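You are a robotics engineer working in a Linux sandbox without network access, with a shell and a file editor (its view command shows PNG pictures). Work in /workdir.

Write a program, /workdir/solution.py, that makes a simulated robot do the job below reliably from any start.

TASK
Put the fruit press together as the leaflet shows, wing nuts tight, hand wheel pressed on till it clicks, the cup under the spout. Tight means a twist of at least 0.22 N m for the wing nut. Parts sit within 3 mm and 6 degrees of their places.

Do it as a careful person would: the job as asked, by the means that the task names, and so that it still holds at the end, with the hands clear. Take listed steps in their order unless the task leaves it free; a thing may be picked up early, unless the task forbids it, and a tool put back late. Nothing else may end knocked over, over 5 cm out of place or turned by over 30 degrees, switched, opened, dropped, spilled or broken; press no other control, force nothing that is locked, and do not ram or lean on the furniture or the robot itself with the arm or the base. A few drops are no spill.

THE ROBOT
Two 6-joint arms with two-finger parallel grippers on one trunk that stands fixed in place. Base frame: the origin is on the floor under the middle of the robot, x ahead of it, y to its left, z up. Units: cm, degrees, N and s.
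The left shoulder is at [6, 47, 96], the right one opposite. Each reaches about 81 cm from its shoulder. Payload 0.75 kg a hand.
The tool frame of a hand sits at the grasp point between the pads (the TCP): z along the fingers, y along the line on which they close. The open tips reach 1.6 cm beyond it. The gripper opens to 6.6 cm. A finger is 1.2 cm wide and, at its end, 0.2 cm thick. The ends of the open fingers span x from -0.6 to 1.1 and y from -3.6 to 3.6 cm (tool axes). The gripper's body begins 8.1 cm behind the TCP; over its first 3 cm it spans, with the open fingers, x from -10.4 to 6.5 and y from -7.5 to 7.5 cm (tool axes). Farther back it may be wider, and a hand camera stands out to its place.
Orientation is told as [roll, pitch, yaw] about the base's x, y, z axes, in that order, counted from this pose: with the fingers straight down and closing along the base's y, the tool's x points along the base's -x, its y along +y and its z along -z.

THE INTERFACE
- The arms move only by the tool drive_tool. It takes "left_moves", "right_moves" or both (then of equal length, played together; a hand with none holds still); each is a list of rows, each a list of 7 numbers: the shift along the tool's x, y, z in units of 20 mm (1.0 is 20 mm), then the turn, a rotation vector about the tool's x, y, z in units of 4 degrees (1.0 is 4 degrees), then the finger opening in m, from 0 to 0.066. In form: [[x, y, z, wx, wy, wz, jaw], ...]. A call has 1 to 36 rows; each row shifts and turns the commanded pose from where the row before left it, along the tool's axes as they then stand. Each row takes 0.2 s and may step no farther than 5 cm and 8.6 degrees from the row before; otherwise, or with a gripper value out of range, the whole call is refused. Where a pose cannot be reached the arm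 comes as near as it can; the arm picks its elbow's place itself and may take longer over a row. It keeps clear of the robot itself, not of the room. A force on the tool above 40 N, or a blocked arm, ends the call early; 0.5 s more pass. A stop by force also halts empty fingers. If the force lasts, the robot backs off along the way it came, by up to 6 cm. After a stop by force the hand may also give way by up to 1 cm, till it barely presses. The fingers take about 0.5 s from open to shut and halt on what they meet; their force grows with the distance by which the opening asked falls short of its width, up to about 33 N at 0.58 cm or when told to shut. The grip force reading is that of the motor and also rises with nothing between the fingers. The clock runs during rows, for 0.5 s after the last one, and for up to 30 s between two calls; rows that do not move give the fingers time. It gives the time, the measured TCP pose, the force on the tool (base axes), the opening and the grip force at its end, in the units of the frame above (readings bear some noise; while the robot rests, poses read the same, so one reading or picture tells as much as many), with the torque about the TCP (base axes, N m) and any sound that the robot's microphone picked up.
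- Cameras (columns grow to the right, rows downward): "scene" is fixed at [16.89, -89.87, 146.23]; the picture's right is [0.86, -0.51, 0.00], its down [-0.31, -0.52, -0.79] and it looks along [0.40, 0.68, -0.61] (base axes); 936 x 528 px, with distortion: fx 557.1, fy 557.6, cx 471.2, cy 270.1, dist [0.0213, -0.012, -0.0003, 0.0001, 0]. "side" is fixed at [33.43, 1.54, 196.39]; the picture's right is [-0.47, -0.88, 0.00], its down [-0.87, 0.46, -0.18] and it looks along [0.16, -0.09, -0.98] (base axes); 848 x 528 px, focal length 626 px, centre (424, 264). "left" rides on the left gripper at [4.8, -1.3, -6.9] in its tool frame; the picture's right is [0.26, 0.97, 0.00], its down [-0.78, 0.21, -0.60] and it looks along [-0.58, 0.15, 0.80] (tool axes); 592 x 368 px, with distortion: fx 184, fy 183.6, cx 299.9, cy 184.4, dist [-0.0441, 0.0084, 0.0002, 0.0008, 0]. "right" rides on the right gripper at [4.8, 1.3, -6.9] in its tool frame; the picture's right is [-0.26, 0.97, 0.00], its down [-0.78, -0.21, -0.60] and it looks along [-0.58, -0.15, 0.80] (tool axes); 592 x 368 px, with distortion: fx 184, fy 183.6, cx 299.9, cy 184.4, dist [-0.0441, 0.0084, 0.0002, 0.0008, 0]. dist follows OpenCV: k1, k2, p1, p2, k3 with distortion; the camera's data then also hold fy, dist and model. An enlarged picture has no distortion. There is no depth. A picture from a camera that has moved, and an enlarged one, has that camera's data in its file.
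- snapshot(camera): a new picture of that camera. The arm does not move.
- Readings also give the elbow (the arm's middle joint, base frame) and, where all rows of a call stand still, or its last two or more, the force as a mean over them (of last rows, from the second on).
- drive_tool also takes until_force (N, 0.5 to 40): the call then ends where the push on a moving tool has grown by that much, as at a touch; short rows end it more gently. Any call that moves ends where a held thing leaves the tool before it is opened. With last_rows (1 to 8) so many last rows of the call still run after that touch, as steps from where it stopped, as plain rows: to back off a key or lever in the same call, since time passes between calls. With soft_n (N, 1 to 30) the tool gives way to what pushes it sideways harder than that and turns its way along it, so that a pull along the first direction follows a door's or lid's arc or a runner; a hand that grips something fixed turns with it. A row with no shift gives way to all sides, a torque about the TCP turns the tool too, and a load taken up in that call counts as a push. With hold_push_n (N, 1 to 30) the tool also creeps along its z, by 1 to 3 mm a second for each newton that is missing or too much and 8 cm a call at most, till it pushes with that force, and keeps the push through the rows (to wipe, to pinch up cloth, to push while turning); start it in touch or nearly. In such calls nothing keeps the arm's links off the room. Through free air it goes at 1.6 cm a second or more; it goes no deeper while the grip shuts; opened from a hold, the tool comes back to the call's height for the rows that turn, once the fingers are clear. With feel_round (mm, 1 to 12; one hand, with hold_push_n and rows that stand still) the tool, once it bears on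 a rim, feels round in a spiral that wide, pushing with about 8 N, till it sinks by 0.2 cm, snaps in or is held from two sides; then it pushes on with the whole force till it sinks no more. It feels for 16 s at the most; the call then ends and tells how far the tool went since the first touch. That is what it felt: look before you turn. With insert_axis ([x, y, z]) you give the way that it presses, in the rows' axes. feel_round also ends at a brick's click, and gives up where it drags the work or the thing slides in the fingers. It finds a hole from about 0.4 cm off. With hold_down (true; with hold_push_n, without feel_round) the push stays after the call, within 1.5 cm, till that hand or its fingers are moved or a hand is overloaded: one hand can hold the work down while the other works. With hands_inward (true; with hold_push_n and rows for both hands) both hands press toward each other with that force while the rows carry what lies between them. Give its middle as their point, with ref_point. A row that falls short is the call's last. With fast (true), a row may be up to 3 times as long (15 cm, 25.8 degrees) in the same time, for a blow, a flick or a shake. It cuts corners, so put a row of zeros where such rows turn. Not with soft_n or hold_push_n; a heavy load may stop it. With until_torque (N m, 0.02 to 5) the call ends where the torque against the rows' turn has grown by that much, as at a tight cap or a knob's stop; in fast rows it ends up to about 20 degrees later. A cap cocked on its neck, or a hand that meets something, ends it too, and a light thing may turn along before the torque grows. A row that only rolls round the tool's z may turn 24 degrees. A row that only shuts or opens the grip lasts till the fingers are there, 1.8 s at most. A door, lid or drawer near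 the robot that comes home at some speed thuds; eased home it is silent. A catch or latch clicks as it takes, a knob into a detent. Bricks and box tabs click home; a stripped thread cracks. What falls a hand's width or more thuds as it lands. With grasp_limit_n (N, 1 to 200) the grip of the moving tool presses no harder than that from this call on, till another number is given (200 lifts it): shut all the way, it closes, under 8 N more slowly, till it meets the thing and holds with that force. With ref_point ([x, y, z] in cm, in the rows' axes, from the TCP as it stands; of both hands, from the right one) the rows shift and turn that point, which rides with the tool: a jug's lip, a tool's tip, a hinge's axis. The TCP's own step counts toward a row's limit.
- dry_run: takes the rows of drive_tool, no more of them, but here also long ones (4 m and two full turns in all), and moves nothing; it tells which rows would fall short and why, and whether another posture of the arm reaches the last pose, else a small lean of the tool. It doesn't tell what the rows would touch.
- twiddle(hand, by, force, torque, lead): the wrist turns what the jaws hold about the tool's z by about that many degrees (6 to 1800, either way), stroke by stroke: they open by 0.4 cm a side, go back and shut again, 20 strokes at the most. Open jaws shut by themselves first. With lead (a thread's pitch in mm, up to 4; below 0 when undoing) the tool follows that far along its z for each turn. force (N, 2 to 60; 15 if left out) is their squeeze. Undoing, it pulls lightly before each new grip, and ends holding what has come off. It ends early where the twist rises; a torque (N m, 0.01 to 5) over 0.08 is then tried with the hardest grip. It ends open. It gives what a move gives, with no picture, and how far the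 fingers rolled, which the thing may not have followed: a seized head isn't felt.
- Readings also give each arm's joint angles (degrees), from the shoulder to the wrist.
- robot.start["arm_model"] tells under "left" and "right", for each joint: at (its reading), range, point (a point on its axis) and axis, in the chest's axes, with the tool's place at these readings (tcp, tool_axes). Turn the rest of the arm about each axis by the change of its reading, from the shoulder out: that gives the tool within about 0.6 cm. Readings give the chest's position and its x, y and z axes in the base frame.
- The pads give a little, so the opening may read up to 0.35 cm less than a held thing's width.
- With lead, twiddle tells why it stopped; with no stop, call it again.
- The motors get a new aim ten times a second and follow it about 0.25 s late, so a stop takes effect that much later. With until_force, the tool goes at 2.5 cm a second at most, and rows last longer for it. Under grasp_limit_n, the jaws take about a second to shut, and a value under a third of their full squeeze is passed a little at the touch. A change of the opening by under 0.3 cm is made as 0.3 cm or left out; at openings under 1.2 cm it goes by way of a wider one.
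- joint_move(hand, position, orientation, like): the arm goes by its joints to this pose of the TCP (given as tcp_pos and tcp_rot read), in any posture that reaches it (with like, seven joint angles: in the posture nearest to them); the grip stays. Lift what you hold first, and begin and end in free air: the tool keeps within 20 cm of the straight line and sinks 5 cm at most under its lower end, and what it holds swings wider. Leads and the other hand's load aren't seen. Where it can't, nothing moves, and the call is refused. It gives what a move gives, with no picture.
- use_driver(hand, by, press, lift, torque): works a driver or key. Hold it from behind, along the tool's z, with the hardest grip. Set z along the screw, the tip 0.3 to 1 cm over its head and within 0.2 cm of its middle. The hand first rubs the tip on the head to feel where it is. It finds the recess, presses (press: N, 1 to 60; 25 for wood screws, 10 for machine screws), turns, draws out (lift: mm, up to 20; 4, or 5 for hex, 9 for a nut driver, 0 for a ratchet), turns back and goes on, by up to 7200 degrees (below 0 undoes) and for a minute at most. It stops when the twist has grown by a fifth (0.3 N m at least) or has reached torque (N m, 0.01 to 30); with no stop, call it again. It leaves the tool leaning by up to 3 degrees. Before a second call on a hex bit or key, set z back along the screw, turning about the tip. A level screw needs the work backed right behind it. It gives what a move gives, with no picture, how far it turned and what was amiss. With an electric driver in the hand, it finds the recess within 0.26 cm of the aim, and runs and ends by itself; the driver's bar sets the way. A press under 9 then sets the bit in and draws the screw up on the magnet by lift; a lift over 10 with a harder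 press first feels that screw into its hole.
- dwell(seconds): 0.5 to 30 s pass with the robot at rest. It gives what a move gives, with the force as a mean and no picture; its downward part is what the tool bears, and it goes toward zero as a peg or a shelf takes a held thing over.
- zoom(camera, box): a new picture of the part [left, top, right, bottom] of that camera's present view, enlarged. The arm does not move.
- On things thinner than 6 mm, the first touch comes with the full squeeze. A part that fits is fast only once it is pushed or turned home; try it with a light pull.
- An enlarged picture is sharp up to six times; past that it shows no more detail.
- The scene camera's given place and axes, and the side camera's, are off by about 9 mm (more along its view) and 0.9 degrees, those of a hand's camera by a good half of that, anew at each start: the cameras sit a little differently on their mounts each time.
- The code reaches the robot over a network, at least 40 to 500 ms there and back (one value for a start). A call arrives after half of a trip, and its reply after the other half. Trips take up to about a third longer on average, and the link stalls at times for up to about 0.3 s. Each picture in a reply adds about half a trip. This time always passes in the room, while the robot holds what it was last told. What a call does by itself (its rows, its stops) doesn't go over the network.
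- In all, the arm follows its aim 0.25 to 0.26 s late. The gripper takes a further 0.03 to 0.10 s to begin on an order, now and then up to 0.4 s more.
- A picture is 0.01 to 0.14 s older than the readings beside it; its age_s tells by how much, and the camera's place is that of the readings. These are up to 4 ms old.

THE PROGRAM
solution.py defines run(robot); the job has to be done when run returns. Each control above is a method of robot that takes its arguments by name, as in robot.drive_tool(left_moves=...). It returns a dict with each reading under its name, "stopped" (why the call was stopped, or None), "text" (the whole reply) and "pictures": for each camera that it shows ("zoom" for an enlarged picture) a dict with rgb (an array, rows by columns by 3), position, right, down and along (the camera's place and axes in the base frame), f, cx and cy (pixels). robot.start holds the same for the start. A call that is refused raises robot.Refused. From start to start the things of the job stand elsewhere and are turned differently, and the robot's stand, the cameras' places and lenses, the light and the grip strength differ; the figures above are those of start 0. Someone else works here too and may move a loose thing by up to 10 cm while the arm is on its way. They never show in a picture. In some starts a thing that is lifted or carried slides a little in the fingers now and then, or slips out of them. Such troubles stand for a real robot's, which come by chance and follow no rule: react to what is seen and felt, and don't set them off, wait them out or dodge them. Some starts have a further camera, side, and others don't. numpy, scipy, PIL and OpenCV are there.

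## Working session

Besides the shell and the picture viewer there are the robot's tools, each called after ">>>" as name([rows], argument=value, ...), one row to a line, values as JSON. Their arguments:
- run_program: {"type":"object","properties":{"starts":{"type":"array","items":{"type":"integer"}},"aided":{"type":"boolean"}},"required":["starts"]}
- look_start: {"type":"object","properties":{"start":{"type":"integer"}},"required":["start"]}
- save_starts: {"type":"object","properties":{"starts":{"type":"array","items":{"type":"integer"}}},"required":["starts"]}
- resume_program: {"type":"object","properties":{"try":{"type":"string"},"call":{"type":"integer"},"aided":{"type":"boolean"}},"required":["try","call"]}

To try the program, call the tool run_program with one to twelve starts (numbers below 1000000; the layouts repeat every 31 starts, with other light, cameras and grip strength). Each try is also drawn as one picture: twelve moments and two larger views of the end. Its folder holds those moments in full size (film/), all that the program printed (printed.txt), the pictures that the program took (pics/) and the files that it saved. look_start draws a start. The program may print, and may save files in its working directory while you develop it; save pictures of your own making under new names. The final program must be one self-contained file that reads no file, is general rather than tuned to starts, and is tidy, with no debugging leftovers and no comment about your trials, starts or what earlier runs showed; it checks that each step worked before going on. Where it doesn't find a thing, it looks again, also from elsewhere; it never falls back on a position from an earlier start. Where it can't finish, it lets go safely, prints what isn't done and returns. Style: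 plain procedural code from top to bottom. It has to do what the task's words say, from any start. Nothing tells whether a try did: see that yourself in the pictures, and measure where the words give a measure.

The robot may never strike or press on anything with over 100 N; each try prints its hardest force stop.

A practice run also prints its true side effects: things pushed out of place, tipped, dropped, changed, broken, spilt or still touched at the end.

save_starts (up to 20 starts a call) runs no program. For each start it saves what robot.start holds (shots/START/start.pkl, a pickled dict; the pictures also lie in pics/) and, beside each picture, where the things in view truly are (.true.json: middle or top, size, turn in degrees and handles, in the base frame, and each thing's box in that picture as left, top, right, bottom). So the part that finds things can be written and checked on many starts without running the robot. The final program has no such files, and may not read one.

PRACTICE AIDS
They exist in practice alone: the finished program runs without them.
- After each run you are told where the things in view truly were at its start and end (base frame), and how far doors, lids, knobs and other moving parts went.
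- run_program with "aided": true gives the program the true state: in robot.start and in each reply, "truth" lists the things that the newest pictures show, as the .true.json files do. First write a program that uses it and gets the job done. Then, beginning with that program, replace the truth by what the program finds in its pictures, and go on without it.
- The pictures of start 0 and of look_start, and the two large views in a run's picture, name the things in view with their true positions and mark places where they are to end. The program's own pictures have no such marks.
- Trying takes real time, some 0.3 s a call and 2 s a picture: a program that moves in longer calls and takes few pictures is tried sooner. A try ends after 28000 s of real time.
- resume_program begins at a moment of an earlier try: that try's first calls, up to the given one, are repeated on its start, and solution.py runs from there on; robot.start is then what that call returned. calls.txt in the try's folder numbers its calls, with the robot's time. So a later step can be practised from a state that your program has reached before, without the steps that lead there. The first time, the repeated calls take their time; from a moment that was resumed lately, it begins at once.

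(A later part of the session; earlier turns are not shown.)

```bash
cd /workdir/dev; cat src/i_motion.py; cat src/e_state.py
```

```text
# ---------------------------------------------------------------- moving the arms
# The joints are soft: a command has to lead its joint by the sag and, the way it moves, by the friction.

def call(control, **arguments):
    try:
        reply = getattr(world.robot, control)(**arguments)
    except world.robot.Refused:
        raise Setback('the robot refused a move')
    if 'out of reach' in reply['text']:
        reply['stopped'] = 'out of reach'
    for arm in world.arms:
        q = read_joints(arm, reply)
        loosen(arm, np.abs(q - arm.q))
        arm.q, arm.opening = q, reply[arm.name + '_finger_gap']
    return reply


def bracing(arm, q, force, lever=np.zeros(3)):
    """How far the commands have to lead the joints for the tool to give that force at that lever from the TCP."""
    return np.degrees(np.degrees(force @ about(jacobian(arm, q), lever)[:3]) / 100 / STIFFNESS)


def sag_and_friction(arm, q):
    T = forward(arm, q)
    r = norm((T[:3, 3] - 14 * T[:3, 2] - arm.shoulder)[:2])
    load = bracing(arm, q, Z * arm.held.kind.weight) if arm.held else 0
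    return np.array([0, -0.024 * r, -0.7, 0, -0.15, 0]) + load, np.array([0.25, 0.0145 * r, 0.45, 0.3, 0.35, 0.3])


def follow_up(arm, aim, reply):
    """Note the new command. After a stop the robot has set its own, which is known only roughly."""
    if np.abs(aim - arm.q).max() > 90:
        aim = backward(arm, forward(arm, aim), arm.q)
    arm.aim, arm.astray = (arm.q, True) if reply['stopped'] else (aim, arm.astray)
    thing = arm.held
    if thing and (arm.opening < 0.08 < arm.width - 0.3 or 'left the tool' in reply['text'] and arm.opening < 0.08):
        lose(thing)
        raise Setback(f'the {thing.kind.name} slipped out of the fingers')
    if thing and abs(arm.opening - arm.width) > 0.45:
        arm.width = arm.opening
        raise Setback(f'the {thing.kind.name} has turned in the fingers')


def swing_to(arm, aim):
    """Go by the joints; this also makes the command known exactly."""
    T = forward(arm, aim)
    angles = Rotation.from_matrix(T[:3, :3] @ FINGERS_DOWN).as_euler('xyz', degrees=True)
    reply = call('joint_move', hand=arm.name, position=T[:3, 3].tolist(), orientation=angles.tolist(),
                 like=np.insert(aim * arm.mirror, 2, 0).tolist())
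    arm.astray = False
    follow_up(arm, aim, reply)


def stepped(arm, a, b):
    """Commands that lead from a to b, at most a row apart."""
    step = gap(forward(arm, a), forward(arm, b))
    if norm(step[:3]) < 4.8 and norm(step[3:]) < 8.3 and np.abs(b - a).max() < 30:
        return [b]
    return stepped(arm, a, (a + b) / 2) + stepped(arm, (a + b) / 2, b)


def drive(arm, aims, may_stop=False, **options):
    """Send the command through these postures, a row for each, or more rows where the way is long."""
    path = [arm.aim]
    for aim in np.clip(aims, *END_STOPS):
        path += stepped(arm, path[-1], aim)
    for some in np.array_split(path[1:], 1 + (len(path) - 2) // 36):
        poses = forward(arm, np.vstack([arm.aim, some]))
        rows = [[*step[:3, 3] / 2, *rotvec(step[:3, :3]) / 4, arm.jaw / 100] for step in inverse(poses[:-1]) @ poses[1:]]
        reply = call('drive_tool', **{arm.name + '_moves': np.array(rows).tolist()}, **options)
        follow_up(arm, some[-1], reply)
        if reply['stopped'] and not may_stop:
            raise Bump('the arm met something on its way')
        if reply['stopped']:
            break
    return reply


def aims_for(arm, postures):
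    """The commands that bring the joints through these true postures."""
    last = true_joints(arm)
    unseen, aims = last - arm.q - arm.bias, []
    lead = arm.aim - arm.q - arm.bias - sag_and_friction(arm, arm.q)[0]
    for q in postures:
        sag, friction = sag_and_friction(arm, q)
        lead = np.clip(lead + 4 * (q - last), -friction, friction)
        aims.append(q - unseen + sag + lead)
        last = q
    return np.array(aims)


def run_up(arm, goal, way):
    """Draw back along way and come to the goal afresh, so that every joint's friction acts the same each time."""
    q = joints_for(arm, goal, true_joints(arm))
    back = joints_for(arm, shifted(goal, way), q) - q
    back = np.where(back < 0, -1, 1) * np.maximum(np.abs(back), 0.2)
    sag, friction = sag_and_friction(arm, q)
    aim, lead = q - true_joints(arm) + arm.q + sag + arm.bias, -np.sign(back) * friction
    drive(arm, [aim + back * share - lead for share in (0.7, 1, 1)] + [aim + back * share + lead for share in np.linspace(1, 0, 6)])


def correction(arm, miss, point):
    """The turn of the joints that makes up for a miss of that point of the hand."""
    J = about(jacobian(arm, arm.q), point - tool_pose(arm)[:3, 3]) * np.array([[5], [5], [5], [1], [1], [1]])
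    return np.linalg.solve(J.T @ J + 0.05 * np.eye(6), J.T @ (miss * [5, 5, 5, 1, 1, 1]))


def learn(arm, miss, point):
    bias = arm.bias + correction(arm, miss, point)
    arm.bias = bias * 3.5 / max(np.abs(bias).max(), 3.5)


def rest(arm):
    return drive(arm, [arm.q + sag_and_friction(arm, arm.q)[0] + arm.bias] * 2)


def postures_to(arm, goals, pace):
    """Postures along straight lines through the tool poses, at most pace apart."""
    q, T, postures = true_joints(arm), tool_pose(arm), []
    for goal in goals:
        step = gap(T, goal)
        n = 1 + int(max(norm(step[:3]) / pace, norm(step[3:]) / 4))
        for k in range(n):
            q = joints_for(arm, nudged(T, step * (k + 1) / n), q)
            postures.append(q)
        T = goal
    if np.abs(np.diff([true_joints(arm)] + postures, axis=0)).max() > 100:
        raise Setback('the wrist would have to turn over')
    return postures


def glide(arm, *goals, pace=0.5):
    drive(arm, aims_for(arm, postures_to(arm, goals, pace)))


def set_jaws(arm, opening, **options):
    arm.jaw = opening
    drive(arm, [arm.q + sag_and_friction(arm, arm.q)[0] + arm.bias] * 3, **options)


def shut(arm, force=200):
    """Close the jaws while the arm keeps its command, and any push that goes with it."""
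    arm.jaw = 0
    return drive(arm, [arm.aim] * 5, True, grasp_limit_n=force)


def easing(n):
    """Shares of a way for n rows that begin and end slowly."""
    shares = np.cumsum(np.minimum(np.minimum(np.arange(n), np.arange(n)[::-1]) * 0.4 + 0.3, 1))
    return shares / shares[-1]


def sweep(arm, stops):
    """Go through the postures by the joints, easing into and out of each. One row leaps over the straight wrist.
    Tells whether the arm got there."""
    postures = [true_joints(arm)]
    for stop in stops:
        path = joint_path(postures[-1], stop, 60)
        steps = np.array([gap(A, B) for A, B in zip(forward(arm, path[:-1]), forward(arm, path[1:]))])
        length = np.r_[0, np.cumsum(np.max([norm(steps[:, :3]) / 4.2, norm(steps[:, 3:]) / 7.2, np.abs(np.diff(path, axis=0)).max(1) / 12], 0))]
        postures.extend(np.array([np.interp(easing(int(length[-1]) + 3) * length[-1], length, angles) for angles in path.T]).T)
    arm.bias, aims = np.zeros(6), [arm.aim]
    for aim in aims_for(arm, postures[1:]):
        leap = np.copysign(LEAP, aim[4])
        bends = [-leap, leap] * int(aims[-1][4] * leap < 0) + [max(aim[4], leap, key=abs)]
        aims += [np.r_[aim[:4], bend, aim[5]] for bend in bends]
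    stopped = drive(arm, aims[1:], True)['stopped']
    if stopped and stopped != 'out of reach':
        raise Bump('the arm met something on its way')
    return not stopped and np.abs(true_joints(arm) - stops[-1]).max() < 20


def travel(arm, goal):
    """Take the arm out into the open, and on to the open air next to the goal."""
    for _ in range(4):
        others = hindrances(arm)
        start = open_air(arm, true_joints(arm), others)
        stops = route(arm, start, open_air(arm, goal, others), others)
        if np.abs(start - true_joints(arm)).max() > 0.01:
            glide(arm, tool_at(arm, start), pace=0.8)
        if arm.astray:
            with suppress(Setback):
                swing_to(arm, np.clip(arm.q + sag_and_friction(arm, arm.q)[0], LOWEST, HIGHEST))
        if not stops or sweep(arm, stops):
            return
    raise Setback('the arm took another posture')


def other_arm(arm):
    return world.arms[arm is world.arms[0]]


def parked(arm):
    return np.abs(arm.q - PARK).max() < 5


def park(arm):
    if not parked(arm):
        travel(arm, PARK + world.x[arm.error])


# ---------------------------------------------------------------- what is known of the room
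# One Kalman filter holds the errors of the cameras' mounts, of the arms' readings and of every thing's pose.

world = Record()
JOINT_ERROR = [0.7, 0.7, 0.7, 2.0, 2.0, 2.0]
JOINT_SLACK = np.array([0.1, 0.16, 0.16, 0.45, 0.45, 0.45])
STANDING = [1.5, 1.5, 0.02, 0.1, 0.1, 8.0]


def reserve(sigma):
    slot = slice(len(world.x), len(world.x) + len(sigma))
    world.x = np.r_[world.x, np.zeros(len(sigma))]
    world.P = np.pad(world.P, (0, len(sigma)))
    world.P[slot, slot] = np.diag(np.square(sigma))
    return slot


def new_thing(kind, T, sigma, hand=None):
    thing = Record(kind=kind, slot=reserve(np.zeros(6)), seated=False)
    reseat(thing, T, sigma, hand)
    return thing


def reseat(thing, T, sigma, hand=None):
    """Start the thing's estimate afresh; T and sigma are in the room's axes, or in the tool's of a hand."""
    thing.T, thing.hand = T, hand
    world.x[thing.slot] = world.P[thing.slot] = world.P[:, thing.slot] = 0
    world.P[thing.slot, thing.slot] = np.diag(np.square(sigma))


def tie(thing, carrier, T, sigma):
    """Start the thing's estimate afresh at the pose T on the carrier, off by sigma in the carrier's axes."""
    reseat(thing, place(carrier) @ T, np.zeros(6))
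    J, own = sway(carrier, thing.T[:3, 3]), np.kron(np.eye(2), place(carrier)[:3, :3]) * sigma
    shared = J @ world.P
    world.P[thing.slot], world.P[:, thing.slot] = shared, shared.T
    world.P[thing.slot, thing.slot] = shared @ J.T + own @ own.T


def doubt(thing, sigma):
    """Widen the thing's estimate by nudges about its origin or, if it is held, about the TCP."""
    spread = about(np.eye(6), own_pose(thing)[:3, 3] * bool(thing.hand)) * sigma
    world.P[thing.slot, thing.slot] += spread @ spread.T


def lose(thing):
    """The thing is no longer where it was thought to be; it has to be looked for round there."""
    reseat(thing, place(thing), STANDING)
    thing.seated = False
    world.things.remove(thing)
    world.lost.append(thing)
    for arm in world.arms:
        arm.held = None if arm.held is thing else arm.held


def true_joints(arm, stance=None):
    return (stance[arm.name][0] if stance else arm.q) + world.x[arm.error] + world.x[arm.slack]


def tool_pose(arm, stance=None):
    return shifted(forward(arm, true_joints(arm, stance)), world.x[arm.stand])


def own_pose(thing):
    return nudged(thing.T, world.x[thing.slot])


def place(thing, stance=None):
    return tool_pose(thing.hand, stance) @ own_pose(thing) if thing.hand else own_pose(thing)


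def sway(thing, centre, stance=None):
    """How a point fixed to the thing is nudged by each number of the filter."""
    J = np.zeros((6, len(world.x)))
    own, carrier = np.eye(6), np.eye(4)
    if thing.hand:
        arm, carrier = thing.hand, tool_pose(thing.hand, stance)
        J[:, arm.error] = J[:, arm.slack] = about(jacobian(arm, true_joints(arm, stance)), centre - carrier[:3, 3])
        J[:3, arm.stand] = np.eye(3)
        own = np.kron(np.eye(2), carrier[:3, :3])
    J[:, thing.slot] = about(own, centre - apply(carrier, own_pose(thing)[:3, 3]))
    return J


def about(nudges, lever):
    return np.vstack([nudges[:3] + np.radians(np.cross(nudges[3:].T, lever)).T, nudges[3:]])


def loosen(arm, travel):
    """The play in the joints is known less well the farther they have moved."""
    kept = np.exp(-(travel + 0.2 * travel.max()) / 60)
    world.x[arm.slack] *= kept
    world.P[arm.slack] *= kept[:, None]
    world.P[:, arm.slack] *= kept
    world.P[arm.slack, arm.slack] += np.diag(JOINT_SLACK ** 2 * (1 - kept ** 2))


def arm_shapes(arm, q, opening):
    upper, fore, tool = [shifted(T, world.x[arm.stand]) for T in links(arm, q)]
    return [(fingers(round(opening, 1)), tool), (PALM, tool), (MOUNT, tool), (LENS, tool), (FORE, fore), (UPPER, upper), (HOUSING, fore)]


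def shapes_of(things, stance=None):
    return [(thing.kind, place(thing, stance)) for thing in things]


def camera_pose(picture):
    axes = np.array([picture['right'], picture['down'], picture['along']]).T
    return pose(Rotation.from_matrix(axes).as_matrix(), picture['position'])


def set_up(robot):
    start = robot.start
    world.robot, world.x, world.P = robot, np.zeros(0), np.zeros((0, 0))
    world.arms, world.cameras, world.things, world.lost, world.failures = [], [], [], [], []
    world.random = np.random.default_rng(0)
    for name, side in (('right', 1), ('left', -1)):
        shoulder = np.add(start['chest position'], start['arm_model'][name]['point'][1])
        arm = Record(name=name, mirror=np.array([side, 1, 1, side, 1, side]), shoulder=shoulder, held=None, bias=np.zeros(6), astray=False,
                     error=reserve(JOINT_ERROR), slack=reserve(JOINT_SLACK), stand=reserve([0.25, 0.25, 0.25]))
        arm.q, arm.opening, arm.jaw = read_joints(arm, start), start[name + '_finger_gap'], 6.6
        arm.fingers = new_thing(None, np.eye(4), [0.03, 0.03, 0.03, 0.1, 0.1, 0.1], arm)
        world.arms.append(arm)
    for name, picture in start['pictures'].items():
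        arm = next((arm for arm in world.arms if arm.name == name), None)
        if arm:
            mount = inverse(forward(arm, arm.q)) @ camera_pose(picture)
            camera = arm.camera = new_thing(None, mount, [0.35, 0.35, 0.35, 0.4, 0.4, 0.4], arm)
        else:
            camera = new_thing(None, camera_pose(picture), [0.8, 0.8, 0.8, 0.7, 0.7, 0.7])
        camera.name, camera.lens = name, lens_of(picture)
        world.cameras.append(camera)


def lens_of(picture):
    return Record(f=np.array([picture['f'], picture.get('fy', picture['f'])]), size=np.array(picture['rgb'].shape[1::-1]),
                  centre=np.array([picture['cx'], picture['cy']]) - 0.5, dist=picture.get('dist'))
```

```bash
cd /workdir/dev; cat src/k_handle.py
```

```text
# ---------------------------------------------------------------- taking and setting parts

SLIDING = np.array([0.15, 0.02, 0.15, 0.4, 3, 0.4])
SHIFTING = np.array([0.5, 0.5, 0.1, 1, 1, 6])
SETTLING = np.array([0.1, 0.1, 0.1, 2, 2, 4])
SURE_ENOUGH, TO_TABLE = 0.06, 0.4


def near(arm, T, way, posture):
    travel(arm, joints_for(arm, shifted(T, way), posture))
    rest(arm)


def settle(arm, goal, point, way, tolerance):
    """Come along way until the point (in the tool's frame) lies where the tool pose goal puts it; tells what is missing."""
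    for attempt in range(5):
        run_up(arm, goal, way)
        miss = gap(tool_pose(arm) @ at(*point), goal @ at(*point))
        if attempt and -miss[:3] @ unit(way) > 0.7:
            break
        learn(arm, 0.85 * miss, apply(goal, point))
        if norm(miss[:3]) < tolerance:
            break
    return norm(miss[:3])


def grasp_pose(move):
    return place(move.thing) @ move.thing.kind.alike[move.take.index] @ move.grip.T


def look_at_fingers(arm, thing, play, landmarks=()):
    """Measure a thing at or between the fingers: with the fixed cameras or the other hand's if the hand's own does not show it."""
    points = np.vstack([outline(thing.kind, place(thing)), ball(tool_pose(arm)[:3, 3], 2.5)])
    seen = look(thing, [arm.fingers, *landmarks], points, [arm.camera], play)
    second = seen or look(thing, [arm.fingers, *landmarks], points, fixed_cameras(), play)
    seen, helper = seen if second is None else second, other_arm(arm)
    if seen is None and not thing.hand and watch(helper, points[::3], thing):
        seen = look(thing, [arm.fingers, *landmarks], points, [helper.camera], play)
        park(helper)
    return seen


def in_groove(stave, rack):
    """A stave in a rack has gone wherever the rack went; it may have slid along the groove."""
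    T = inverse(place(rack)) @ place(stave)
    doubt(rack, [0.2, 0.2, 0, 0, 0, 1])
    tie(stave, rack, nearest_alike(STAVE, at(apply(T, STAVE.middle)[0], 0, RACK_FLOOR), T), [0.3, 0.06, 0.03, 0.7, 0.5, 1])


def hold(arm, thing, grip):
    """The jaws have shut: the thing now lies between the pads, squared to them."""
    T = inverse(tool_pose(arm)) @ place(thing)
    slip = inverse(grip) @ inverse(T)
    reseat(thing, pose(rot(rotvec(slip[:3, :3]) * [1, 0, 1]), slip[:3, 3] * Y) @ T, np.zeros(6), arm)
    doubt(thing, [0.15, 0.06, 0.15, 1.5, 3, 1.5])
    arm.held, arm.width, thing.seated = thing, arm.opening, False


def let_go(move, T, sigma=SETTLING):
    """Leave the held part, which will then have that pose, and draw the hand back."""
    arm, thing = move.arm, move.thing
    if move.put.spot.rim or thing.kind is not CUP:
        rest(arm)
    for daring in (0, 0.5):
        out = way_out(arm, true_joints(arm), move.grip, hindrances(arm), scenery(shapes_of([thing])), daring=daring)
        if out.cost < np.inf:
            break
    reseat(thing, T, sigma)
    arm.held, arm.jaw = None, out.opening
    drive(arm, [arm.aim] * 3)
    run_back(arm, out.way)


def run_back(arm, way):
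    glide(arm, shifted(tool_pose(arm), way))
    rest(arm)


def grasp(move):
    arm, thing, way = move.arm, move.thing, move.take.way
    planned, racks = place(thing), [rack for rack in [move.take.spot.anchor] if rack.kind is RACK]
    for rack in racks:
        in_groove(thing, rack)
    set_jaws(arm, move.take.opening)
    near(arm, grasp_pose(move), way, move.take.q)
    for share in (0.6, 0):
        if look_at_fingers(arm, thing, SHIFTING * [1, 1, 1, 2, 2, 0.1] if racks else SHIFTING, racks) is False:
            lose(thing)
            raise Surprise(f'the {thing.kind.name} is not where it was')
        if norm(gap(planned, place(thing)) * [1, 1, 1, 0.2, 0.2, 0.1]) > 2.5:
            raise Surprise(f'the {thing.kind.name} has shifted')
        glide(arm, *[shifted(grasp_pose(move), way * part) for part in ((1, 0.75) if share else (0.2,))])
        if settle(arm, shifted(grasp_pose(move), way * share), np.zeros(3), way * 0.15, 0.3 if share else 0.2) > 0.7:
            run_back(arm, way * (1 - share))
            doubt(thing, SHIFTING)
            raise Setback(f'the fingers did not get round the {thing.kind.name}')
    if thing.kind is NUT:
        glide(arm, shifted(grasp_pose(move), -Z * TO_TABLE))
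        drive(arm, [arm.aim + bracing(arm, arm.q, -Z * 1.5)] * 2)
        shut(arm)
    else:
        set_jaws(arm, 0, grasp_limit_n=200)
    if abs(arm.opening - move.grip.width + 0.15) > 0.4:
        set_jaws(arm, move.take.opening)
        run_back(arm, way)
        lose(thing)
        raise Setback(f'the fingers missed the {thing.kind.name}')
    hold(arm, thing, thing.kind.alike[move.take.index] @ move.grip.T)
    arm.errand = move


def draw_out(move, path):
    """Lift the held part by these shifts; if it sticks, leave it where it is."""
    arm, start, before = move.arm, tool_pose(move.arm), place(move.thing)
    stopped = drive(arm, aims_for(arm, postures_to(arm, [shifted(start, shift) for shift in path], 0.5)), True)['stopped']
    if stopped or tool_pose(arm)[2, 3] - start[2, 3] < min(path[-1][2] - 1.6, 1.0):
        with suppress(Setback):
            glide(arm, start)
        let_go(move, before, 2.5 * SETTLING)
        raise Setback(f'the {move.thing.kind.name} sticks')


def goal_of(move, shift=0.0, home=False):
    """Where the part is to be let go, or to come to rest, as things are now known."""
    where = move.put.spot
    T = (where.homes if home else where.places)[move.put.index] @ inverse(move.thing.kind.alike[move.take.index])
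    return shifted(place(where.anchor) @ inverse(where.origin) @ T, shift)


def entry_of(move):
    """How far over its goal the part meets the rim."""
    return move.put.spot.rim - (goal_of(move) - goal_of(move, home=True))[2, 3]


def tool_for(move, shift=0.0):
    return goal_of(move, shift) @ inverse(own_pose(move.thing))


def foot_of(move):
    """The middle of the held part's underside, in the tool's frame."""
    return apply(own_pose(move.thing) @ move.thing.kind.alike[move.take.index], np.zeros(3))


def miss_of(move):
    """The shift from the held part's foot to its goal."""
    return apply(tool_for(move), foot_of(move)) - apply(tool_pose(move.arm), foot_of(move))


def mouth_of(move):
    return apply(tool_for(move, Z * entry_of(move)), foot_of(move))


def widest_doubt(move):
    """The standard deviation of the held part's foot against its spot, as a vector the way it is greatest."""
    J = (sway(move.thing, mouth_of(move)) - sway(move.put.spot.anchor, mouth_of(move)))[:3] * [[1], [1], [0.6]]
    values, vectors = np.linalg.eigh(J @ world.P @ J.T)
    return vectors[:, -1] * np.sqrt(values[-1])


def look_at_seat(move, cameras):
    thing, anchor = move.thing, move.put.spot.anchor
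    marks = [anchor] if anchor.kind is RACK else [world.base] + [t for t in world.things if t.kind is YOKE and t.seated]
    return look(thing, marks, np.vstack([outline(thing.kind, place(thing)), ball(mouth_of(move), 4)]), cameras, 3 * SLIDING)


def take_aim(move, wary):
    """Measure the part against its seat. The other hand's camera helps, from the sides where doubt is left."""
    helper = other_arm(move.arm)
    rest(move.arm)
    doubt(move.thing, SLIDING / 2)
    look_at_seat(move, [camera for camera in world.cameras if camera is not helper.camera or not parked(helper)])
    for limit in (0 if wary else SURE_ENOUGH, SURE_ENOUGH):
        if norm(widest_doubt(move)) > limit and watch(helper, ball(mouth_of(move) + Z, 1.5), move.thing, unit(widest_doubt(move))):
            look_at_seat(move, [helper.camera])


def peck(move, scatter):
    """Dab the part at the rim, righting the aim each time, until it dips in."""
    arm, entry = move.arm, entry_of(move)
    depth = 0.6 if entry else 0.3
    for k in range(5 if scatter else 3):
        aside = scatter * np.array([np.cos(2.5 * k), np.sin(2.5 * k), 0]) * (k > 0)
        run_up(arm, tool_for(move, Z * (entry - depth) + aside), Z * (depth + 0.6))
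        miss = miss_of(move)
        if -miss[2] < entry - 0.25 and norm(miss[:2]) < 0.6 or entry < 0.5 and norm(miss[:2] + aside[:2]) < 0.08:
            return True
        learn(arm, np.r_[0.8 * (miss + aside)[:2], np.zeros(4)], apply(tool_pose(arm), foot_of(move)))
    return False


def lower(move):
    """Take the part down until it stands or sticks; tells whether it may be let go there."""
    entry = entry_of(move)
    for depth in np.unique([1.2, entry + 0.4, entry + 1.0, entry + 1.6]):
        glide(move.arm, tool_for(move, Z * (entry - depth)))
        sunk = entry + miss_of(move)[2]
        if sunk < min(entry - 0.7, 0.55) or entry and norm(miss_of(move)[:2]) > 0.9:
            return False
        if depth > entry and (move.put.spot.deep_enough or entry - 0.3) < sunk < depth - 0.15:
            return True
    return sunk > min(entry - 0.4, entry / 2)


def thread_in(move):
    """Bring the part from just over its rim down into its seat."""
    arm, where = move.arm, move.put.spot
    way = 0.8 * unit(where.path[0])
    for attempt in range(5):
        with suppress(Bump):
            settle(arm, tool_for(move, Z * (entry_of(move) + 0.6)), foot_of(move), way, 0.3)
            take_aim(move, attempt % 2)
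            if not (within_reach(move, true_joints(arm)) or restance(move) and within_reach(move, true_joints(arm))):
                break
            entry = entry_of(move)
            settle(arm, tool_for(move, Z * (entry + 0.4)), foot_of(move), way, 0.15)
            if peck(move, 0.05 * attempt * bool(entry)) and (not entry or lower(move)) and (not where.finish or where.finish(move)):
                return
        draw_out(move, [Z * (entry_of(move) + 0.8 + miss_of(move)[2])])
    raise Setback(f'the {move.thing.kind.name} did not go in')


def within_reach(move, posture):
    q = joints_for(move.arm, tool_for(move), posture)
    return excess(move.arm, q) < 1 and np.abs(q - posture).max() < 45


def restance(move):
    """Choose the part's pose at its spot anew, for the grip as it has turned out; tells whether there is one."""
    stance = stance_at(move.thing, move.put.spot, move.arm, present_grip(move))
    move.put = move.put if stance is NO_WAY else stance
    return stance is not NO_WAY


def present_grip(move):
    """The grip as it has turned out."""
    T = inverse(own_pose(move.thing) @ move.thing.kind.alike[move.take.index])
    return Record(T=T, width=move.arm.opening + 0.12, opening=move.grip.opening + move.arm.opening + 0.12 - move.grip.width, cost=0.0)


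def deliver(move, exact):
    """Carry the held part to its spot and leave it there."""
    arm, thing, where = move.arm, move.thing, move.put.spot
    for attempt in range(3):
        restance(move)
        near(arm, tool_for(move), where.path[-1] + Z, move.put.q)
        doubt(thing, SLIDING)
        look_at_seat(move, [arm.camera])
        q = joints_for(arm, tool_for(move), move.put.q)
        if excess(arm, q) < 1 and room_left(arm, q, arm.opening, hindrances(arm), where.daring) > -0.1 + 0.2 * (attempt == 0):
            break
    else:
        raise Setback(f'the {thing.kind.name} sits badly in the fingers')
    glide(arm, *[tool_for(move, shift) for shift in [where.path[-1] + Z, *where.path[::-1]] if norm(shift) > entry_of(move) + 0.9])
    if exact or where.rim:
        thread_in(move)
    else:
        settle(arm, tool_for(move, Z * 0.6), foot_of(move), Z * 0.8, 0.25)
        if where.finish:
            return where.finish(move)
        lower(move)
    let_go(move, goal_of(move, home=True))


def carry(move, exact):
    """Make the move. A part that is already on its way into the spot is only pushed on."""
    park(other_arm(move.arm))
    grasp(move)
    miss, turn = miss_of(move), gap(tool_pose(move.arm), tool_for(move))[3:]
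    if norm(miss[:2]) < 0.5 and norm(turn) < 20 and -miss[2] < entry_of(move) - 0.5 and not move.put.spot.finish and lower(move):
        return let_go(move, goal_of(move, home=True))
    draw_out(move, move.take.spot.path)
    look_at_fingers(move.arm, move.thing, 3 * SLIDING)
    deliver(move, exact)


def shove(move):
    arm, thing, way = move.arm, move.thing, move.take.way
    start = place(thing) @ move.grip.T
    park(other_arm(arm))
    set_jaws(arm, move.take.opening)
    near(arm, start, way, move.take.q)
    look_at_fingers(arm, thing, SHIFTING)
    start = shifted(start, apply(place(thing), thing.kind.middle) - apply(move.take.spot.places[0], thing.kind.middle))
    glide(arm, shifted(start, way), shifted(start, way * 0.2))
    settle(arm, start, np.zeros(3), way * 0.15, 0.25)
    glide(arm, shifted(start, move.take.spot.path[-1]), start, pace=0.25)
    run_back(arm, way)


def rake(thing, shift, move):
    """Sweep the thing along the table with the held stave, and put the stave back."""
    glide(move.arm, tool_for(move), tool_for(move, shift), tool_for(move, 0.8 * shift), tool_for(move, 0.8 * shift + 3 * Z), pace=0.3)
    reseat(thing, shifted(place(thing), 0.8 * shift), STANDING)
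    lose(thing)
    put_aside(move.arm)


def put_aside(arm):
    """Put what the hand holds back where it stood, or on a free place of the table."""
    errand = arm.errand
    if norm(miss_of(errand)[:2]) < 1 and -miss_of(errand)[2] < entry_of(errand) + 0.5:
        draw_out(errand, [Z * (entry_of(errand) + 1.5 + miss_of(errand)[2])])
    turned = abs(arm.opening + 0.15 - errand.grip.width) > 0.5
    move = Record(thing=arm.held, arm=arm, grip=errand.grip if turned else present_grip(errand), cost=0.0, take=errand.take)
    source = errand.take.spot
    back = [source] if source.anchor.kind is RACK and source is not errand.put.spot and not turned else []
    arm.errand = move
    for stop in chain(back, islice(free_places(move.thing, [[move]]), 80)):
        move.put = stance_at(move.thing, stop, arm, move.grip)
        if move.put is not NO_WAY:
            return deliver(move, False)
    move.put = errand.put
    raise Setback(f'there is no place to put down the {move.thing.kind.name}')


def inspect(thing, play, closely=False):
    """Look at a thing that has been let go, from elsewhere too if it does not show. It is lost if it is not there."""
    points, marks = outline(thing.kind, place(thing), 1.6), [world.base]
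    seen = None if closely else look(thing, marks, points, world.cameras, play)
    for arm in free_arms(points[0]):
        if not seen and watch(arm, points[::5], thing, unit(world.random.normal(size=3)) * closely):
            seen = look(thing, marks, points, world.cameras if closely else [arm.camera], play)
    if seen is False:
        lose(thing)
        raise Setback(f'the {thing.kind.name} is not where it was put')
```

```bash
cd /workdir/dev; cat src/j_look.py; cat src/m_job.py
```

```text
# ---------------------------------------------------------------- looking

OUTLOOKS = np.array([[10.0, -19, 102, 0, 107, -48], [17, -1, 87, 0, 107, -58], [56, 10, 58, 0, 91, 21], [50, -12, 89, 0, 79, 11]])
WEDGED = [(0, 0, 0), (0.6, -9, 0), (1.0, -12.5, 0), (1.15, -16, 0), (1.3, -20, 0), (0.6, 9, 0), (1.0, 13, 0), (1.0, 0, 8.5), (1.0, 0, -8.5)]
IN_GROOVE = [(0, 0, 0), (0.1, 9, 0), (0.1, -9, 0)]
LOOSE_PARTS = [YOKE, WHEEL, HOOP, STRAINER, CUP, NUT, NUT, SLEEVE, SLEEVE]


def take_view(camera, points=None):
    """A new picture, enlarged round the points if there are any."""
    if points is None:
        picture = world.robot.snapshot(camera=camera.name)['pictures'][camera.name]
    else:
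        size = camera.lens.size
        uv = np.clip(project(camera.lens, apply(inverse(place(camera)), points)), 0, size)
        extent = size * np.clip(np.max(np.ptp(uv, axis=0) / size), 1 / 6, 1)
        corner = np.clip((uv.min(0) + uv.max(0) - extent) / 2, 0, size - extent)
        picture = world.robot.zoom(camera=camera.name, box=np.r_[corner, corner + extent].round().tolist())['pictures']['zoom']
    world.P[camera.slot, camera.slot] += np.diag(np.repeat([0.004, 0.015] if camera.hand else [0.01, 0.003], 3) ** 2)
    return make_view(camera, picture)


def fit(thing, view, least=0.45):
    """Measure the thing and believe the result if its edges agree; None if the view does not show it."""
    found = measure(thing, view)
    if found and found.count > 30:
        if found.quality > least and found.surprise < 7:
            believe(found)
            return True
        return False


def ball(centre, radius):
    return centre + radius * np.vstack([np.eye(3), -np.eye(3)])


def outline(kind, T, margin=1.15):
    return apply(T, kind.middle + (kind.skin[::7] - kind.middle) * margin)


def shows(camera, thing, stance=None):
    """How many of the thing's marks the camera sees, counted up to a hundred."""
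    return len(visible_marks(thing, camera, camera.lens, stance or present_stance(), 100)[0])


def agreement(thing, T, views, sigma=STANDING):
    """How well the thing's edges agree with the views if it lies at about T."""
    before = thing.T, world.x.copy(), world.P.copy()
    reseat(thing, T, sigma)
    fits = [found for found in (measure(thing, view) for view in views) if found and found.count > 30]
    thing.T, world.x, world.P = before
    return np.average([found.quality for found in fits], weights=[found.scale for found in fits]) if fits else 0


def nut_poses(T):
    """A lying nut rolls onto one wing or the other, and a standing one spins."""
    if abs(wrap(lean(T), 180)) < 20:
        return [T @ at(yaw=a) for a in range(0, 180, 20)], [0.1, 0.1, 0.15, 1, 1, 8]
    ground = at(*T[:2, 3], TABLE, heading(T[:3, 2]) + 90) @ at(y=-0.9)
    return [nearest_alike(NUT, ground @ rest, T) for rest in NUT.rests[:4]], [0.25, 0.25, 0.02, 0.1, 0.1, 6]


def stave_poses(T):
    """A stave in a pocket or a rack stands upright on the floor, or leans wedged between the walls."""
    sockets = [(place(world.base) @ pocket(k), WEDGED) for k in range(10)]
    for rack in [place(thing) for thing in world.things if thing.kind is RACK]:
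        sockets.append((rack @ at(np.clip(apply(inverse(rack) @ T, STAVE.middle)[0], -12, 12), 0, RACK_FLOOR), IN_GROOVE))
    poses = [nearest_alike(STAVE, socket @ pose(rot([x, y, 0]), Z * rise), T) for socket, ways in sockets
             if norm(apply(socket, STAVE.middle) - apply(T, STAVE.middle)) < 2.2 for rise, x, y in ways]
    return poses, [0.1, 0.1, 0.12, 1.5, 1.5, 2]


def nearest_alike(kind, T, other):
    return max(T @ np.array(kind.alike), key=lambda same: np.sum((same * other)[:3, :3]))


def reconsider(thing, views):
    """Of the poses that a part may have taken unseen, go on with the one that fits best."""
    T = place(thing)
    poses, sigma = nut_poses(T) if thing.kind is NUT else stave_poses(T)
    scores = [agreement(thing, other, views, sigma) for other in poses]
    scores[:1] = [score + 0.04 * (thing.kind is STAVE) for score in scores[:1]]
    if poses and norm(gap(T, poses[np.argmax(scores)]) * [0, 0, 8, 1, 1, 1]) > (10 if thing.kind is NUT else 5):
        reseat(thing, poses[np.argmax(scores)], sigma)


def look(thing, landmarks, points, cameras, play):
    """Measure the thing and the landmarks round the points, allowing it that play if it does not fit at once.
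    Tells whether it is there, or None if no camera sees its place."""
    views = [take_view(camera, points) for camera in cameras if shows(camera, thing) > 35]
    for view in views:
        for landmark in landmarks:
            fit(landmark, view)
    if thing.kind in (NUT, STAVE) and not thing.hand:
        reconsider(thing, views)
    verdicts = [fit(thing, view) for view in views]
    if verdicts.count(False) > verdicts.count(True):
        doubt(thing, play)
        verdicts = [fit(thing, view, 0.52) for view in views]
    return verdicts.count(True) >= verdicts.count(False) if any(verdict is not None for verdict in verdicts) else None


def fixed_cameras():
    return [camera for camera in world.cameras if not camera.hand]


def in_sight(camera, points, stance, but=None):
    C = place(camera, stance)
    return in_picture(camera.lens, apply(inverse(C), points)) & ~hidden_by(screens(camera, stance, but), C[:3, 3], points)


def sees(camera, points, stance=None, but=None):
    """The share of the points that lie in the camera's open view."""
    return np.mean(in_sight(camera, points, stance or present_stance(), but))


def watch(arm, points, but=None, across=np.zeros(3)):
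    """Take the hand to where its camera has the points in open view, if possible looking across that direction."""
    centre, size = points.mean(0), norm(points - points.mean(0)).max()
    azimuth, dip, roll, far = [g.ravel() for g in np.meshgrid(range(0, 360, 20), (10, 25, 40, 55, 70, 85), range(0, 360, 45), (15, 23, 34))]
    sight = turns(2, azimuth) @ turns(1, 90 + dip)
    R = sight @ turns(2, roll) @ turns(1, 18)
    Q = joints_for(arm, pose(R, centre - sight[:, :, 2] * (far + size)[:, None] - R @ arm.camera.T[:3, 3]))
    costs = strain(arm, Q) + norm(Q - arm.q) / 150 + far / 12 + 4 * (sight[:, :, 2] @ across) ** 2 + (not across.any()) * (85 - dip) / 40
    mate = other_arm(arm)
    others, mates, best = hindrances(arm), scenery(arm_shapes(mate, true_joints(mate), mate.opening)), (np.inf, None)
    for k in np.argsort(costs)[:300]:
        if costs[k] < best[0] and all(clearance(moving_shapes(arm, Q[k]), near, room + 1) > room for near, room in ((mates, 6.5), (others, 3.5))):
            seen = sees(arm.camera, points, {**present_stance(), arm.name: (Q[k] - world.x[arm.error], arm.opening)}, but)
            if seen > 0.4 and costs[k] + 8 * (1 - seen) < best[0]:
                best = costs[k] + 8 * (1 - seen), Q[k]
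    if best[1] is not None:
        travel(arm, best[1])
        rest(arm)
    return best[1] is not None


def free_arms(point):
    return sorted([arm for arm in world.arms if not arm.held], key=lambda arm: norm(point - arm.shoulder))


def find(thing, views, area=WORK_AREA, ways=(0,)):
    """Search the views for the thing and look closer at what may be it. If it is there, it joins the world's things."""
    kind, wary, others = thing.kind, len(ways) > 1, scenery(shapes_of(world.things))
    for T, score in search(kind, views, area, ways):
        if score < 0.35:
            break
        frame, spots = ball(apply(T, kind.middle), kind.radius + 2.5), apply(T, kind.spots)
        if not any(sees(camera, spots) > 0.7 for camera in world.cameras if camera.hand or not wary):
            any(watch(arm, spots) for arm in free_arms(T[:3, 3]))
        close = [take_view(camera, frame) for camera in world.cameras if sees(camera, spots) > 0.7] or views
        guesses = [search(kind, close, T[:2, 3] + [[-3, -3], [3, 3]], [way])[0] for way in ways]
        T, score = max(guesses, key=lambda guess: wary and guess[1] + 3 * agreement(thing, guess[0], close))
        before = world.x, world.P.copy()
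        reseat(thing, T, STANDING * np.array([0.3, 0.3, 1, 1, 1, 1]))
        world.things.append(thing)
        verdicts = [fit(thing, view, (0.6 if view.camera.hand else 0.5) if wary else 0.42) for view in close]
        if score > 0.55 and verdicts.count(True) >= max(verdicts.count(False), 1) and clearance(shapes_of([thing]), others, 0, -0.33) > -0.33:
            return True
        world.things.pop()
        world.x, world.P = before
    return False


def overview(move):
    """Pictures of the whole table from the fixed cameras and from several postures of each free arm."""
    views = [take_view(camera) for camera in fixed_cameras()]
    for arm in free_arms(np.zeros(3)):
        for q in OUTLOOKS * arm.mirror:
            move(arm, q)
            views.append(take_view(arm.camera))
            fit(arm.fingers, views[-1])
        move(arm, PARK)
    return views


def peer_round(thing, views, ways):
    """Look for the thing on those patches of the table that the views show least."""
    grid = np.array([(x, y, TABLE + 1) for x in np.arange(30, 82, 2.0) for y in np.arange(-58, 59, 2.0)])
    space = np.min([distance(m, apply(inverse(T), grid + Z * z)) for m, T in shapes_of(world.things) for z in (0, 4.4)], 0)
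    grid = grid[(space > 0.8) & (np.min([norm(grid - arm.shoulder) for arm in world.arms], 0) < 80)]
    need = np.exp(-sum(in_sight(view.camera, grid, view.stance) * 1.0 for view in views))
    close = norm(grid[:, None] - grid) < 5.5
    for _ in range(8):
        k = np.argmax(close @ need)
        patch, need = grid[close[k]], need * ~close[k]
        for arm in free_arms(grid[k]):
            if watch(arm, patch):
                if find(thing, [take_view(arm.camera, apply(at(*grid[k]), ring(9, 0)))], grid[k, :2] + [[-8, -8], [8, 8]], ways):
                    return True
                break
    return False


def locate(thing):
    """Find a lost thing: near where it was, then from other sides, then anywhere."""
    centre, ways = thing.T[:3, 3], range(len(thing.kind.rests))
    ground = at(*centre[:2], TABLE + 1)
    area, frame = centre[:2] + [[-14, -14], [14, 14]], apply(ground, ring(13 + thing.kind.radius / 2, 0))
    patch, views = apply(ground, ring(4, 0) + ring(10, 0)), []
    for arm in [None] + free_arms(centre) if centre.any() else []:
        if arm is None or watch(arm, patch):
            views += [take_view(camera, frame) for camera in world.cameras if sees(camera, patch) > 0.2]
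            if find(thing, views, area, ways):
                return True
    for arm in free_arms(centre):
        park(arm)
    views = overview(travel)
    return find(thing, views, WORK_AREA, ways) or peer_round(thing, views, ways)


def add_thing(kind, T, sigma):
    world.things.append(new_thing(kind, T, sigma))
    return world.things[-1]


def find_base(views):
    guesses = sorted([search(BASE, [view])[0] + (view,) for view in views], key=lambda guess: -guess[1])
    world.base = add_thing(BASE, guesses[0][0], [6, 6, 0.02, 0.1, 0.1, 8])
    if sum(bool(fit(world.base, view, 0.4)) for _, _, view in guesses) < 2:
        raise Setback('the press was not found')


def survey():
    """Look over the table from all sides and find the press and its parts."""
    for arm in world.arms:
        swing_to(arm, (arm.q + PARK) / 2)
        swing_to(arm, PARK)
    views = overview(swing_to)
    find_base(views)
    press = place(world.base)[:2, 3]
    T, score = search(LEAFLET, views, press + [[12, -25], [32, 25]])[0]
    add_thing(LEAFLET, T if score > 0.6 else at(press[0] + 18, press[1], TABLE), STANDING)
    for kind in [FULL_RACK] * 2 + LOOSE_PARTS:
        thing = new_thing(kind, np.eye(4), STANDING)
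        if find(thing, views):
            for view in views if kind is not NUT else []:
                fit(thing, view, 0.5)
            if kind is FULL_RACK:
                thing.kind = RACK
                for slot in RACK_SLOTS:
                    add_thing(STAVE, place(thing) @ slot, [0.3, 0.3, 0.03, 1, 1, 2])
        else:
            world.lost.append(thing)
    for thing in list(world.lost):
        if peer_round(thing, views, (0,)):
            world.lost.remove(thing)
        else:
            reseat(thing, np.eye(4), STANDING)


# ---------------------------------------------------------------- the job

SETBACKS = 10


def check_table():
    """Loose things that the fixed cameras no longer show in their places count as lost."""
    views = [take_view(camera) for camera in fixed_cameras()]
    for thing in list(world.things):
        if not thing.seated and thing.kind not in (BASE, LEAFLET):
            fits = [found.quality for found in (measure(thing, view) for view in views) if found and found.count > 60]
            if fits and max(fits) < 0.35:
                with suppress(Setback):
                    inspect(thing, SHIFTING)


def loose(kind):
    return [thing for thing in world.things if thing.kind is kind and not thing.seated]


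def tidy_up(kind):
    """Empty the hands and bring the knowledge of the table up to date."""
    for arm in world.arms:
        if arm.held:
            put_aside(arm)
    check_table()
    for thing in list(world.lost):
        if (thing.T[:3, 3].any() or thing.kind is kind and not loose(kind)):
            if locate(thing):
                world.lost.remove(thing)
            else:
                reseat(thing, np.eye(4), STANDING)
    if not loose(kind):
        raise Setback(f'no {kind.name} was found')


def middle_of(thing):
    return apply(place(thing), thing.kind.middle)


def arrivals(kind, target):
    return [thing for thing in loose(kind) if norm(middle_of(thing) - apply(target.homes[0], kind.middle)) < 2.5]


def choose_move(kind, seat_for, rescuing):
    """The next move toward seating a part of that kind, and whether it ends in the seat."""
    target = seat_for()
    things = arrivals(kind, target) or loose(kind)
    move = rescuing_move(kind) if rescuing else NO_WAY
    move = next_move(things, target) if move is NO_WAY else move
    move = clearing_move(things, seat_for) if move is NO_WAY else move
    for daring in (0.25, 0.5, 0.75):
        move = next_move(things, target, daring) if move is NO_WAY else move
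    if move is NO_WAY:
        raise Setback(f'no arm can bring the {kind.name} to its place')
    return move, move.put.spot is target


def sits_well(thing, target):
    """Whether the thing is seen at home in its seat. A first look that speaks against it is checked from close by."""
    kind, expected = thing.kind, place(thing)
    for closely in (False, True):
        inspect(thing, 2.5 * SETTLING, closely)
        home = place(target.anchor) @ inverse(target.origin) @ target.homes[0]
        off, tilt = middle_of(thing) - apply(home, kind.middle), abs(wrap(lean(place(thing)), 180))
        if norm(off[:2]) < {CUP: 0.2, STAVE: 0.55}.get(kind, 0.35) and abs(off[2]) < (0.6 if kind is STRAINER else 0.3) and tilt < (8 if kind is STAVE else 5):
            return True
        if not closely:
            reseat(thing, expected, SETTLING)
    return False


def stand_up(stave, target):
    """Push the top of a leaning stave over its foot, so that it drops into the pocket."""
    for _ in range(2):
        home = place(target.anchor) @ inverse(target.origin) @ target.homes[0]
        top = max(apply(place(stave), [Z * 0.9, Z * (STAVE_LENGTH - 0.9)]), key=lambda point: point[2])
        shift = (home[:3, 3] - top) * [1, 1, 0]
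        move = shoving_move(stave, top, shift) if norm(shift) > 0.5 else NO_WAY
        if move is NO_WAY:
            break
        shove(move)
        reseat(stave, nearest_alike(STAVE, home, place(stave)), SETTLING)
        if sits_well(stave, target):
            return True
    return False


def install(kind, *which):
    """Bring a part of that kind to its seat and see that it sits there."""
    setbacks, world.failures = 0, []
    for _ in range(3 * SETBACKS):
        move = None
        try:
            target = kind.seat(*which)
            for thing in arrivals(kind, target):
                if not thing.hand:
                    thing.seated = sits_well(thing, target) or kind is STAVE and stand_up(thing, target)
                    if thing.seated:
                        return thing
                    print(f'trying again: the {kind.name} sits askew')
            tidy_up(kind)
            move, last = choose_move(kind, lambda: kind.seat(*which), setbacks < SETBACKS / 2)
            carry(move, last)
            if not last:
                inspect(move.thing, 2.5 * SETTLING)
        except Setback as setback:
            print(f'trying again: {setback}')
            world.failures += [move] if move and not isinstance(setback, Surprise) else []
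            setbacks += 1
            if setbacks > SETBACKS:
                break
    raise Setback(f'the {kind.name} could not be put in its place')


def fasten(side):
    nut = None
    for _ in range(SETBACKS // 2):
        nut = nut if nut and nut.seated else install(NUT, side)
        try:
            return tighten(nut_arm(side), nut, side)
        except Setback as setback:
            print(f'trying again: {setback}')
    raise Setback('a wing nut could not be tightened')


def fill_pockets():
    for k in pocket_order():
        install(STAVE, k)


STRAINER.seat, STAVE.seat, HOOP.seat, SLEEVE.seat = strainer_seat, pocket_seat, hoop_seat, sleeve_seat
YOKE.seat, NUT.seat, WHEEL.seat, CUP.seat = yoke_seat, nut_seat, wheel_seat, cup_seat
STEPS = [('the strainer', install, STRAINER), ('the staves', fill_pockets), ('the hoop', install, HOOP),
         ('the left sleeve', install, SLEEVE, 1), ('the right sleeve', install, SLEEVE, -1), ('the yoke', install, YOKE),
         ('the left wing nut', fasten, 1), ('the right wing nut', fasten, -1), ('the hand wheel', install, WHEEL), ('the cup', install, CUP)]


def run(robot):
    set_up(robot)
    done = 0
    try:
        survey()
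        for _, step, *details in STEPS:
            step(*details)
            done += 1
    except Setback as setback:
        print(f'giving up: {setback}; not done: ' + ', '.join(step[0] for step in STEPS[done:]))
    for arm in world.arms:
        with suppress(Setback):
            if arm.held:
                put_aside(arm)
        with suppress(Setback):
            park(arm)
```

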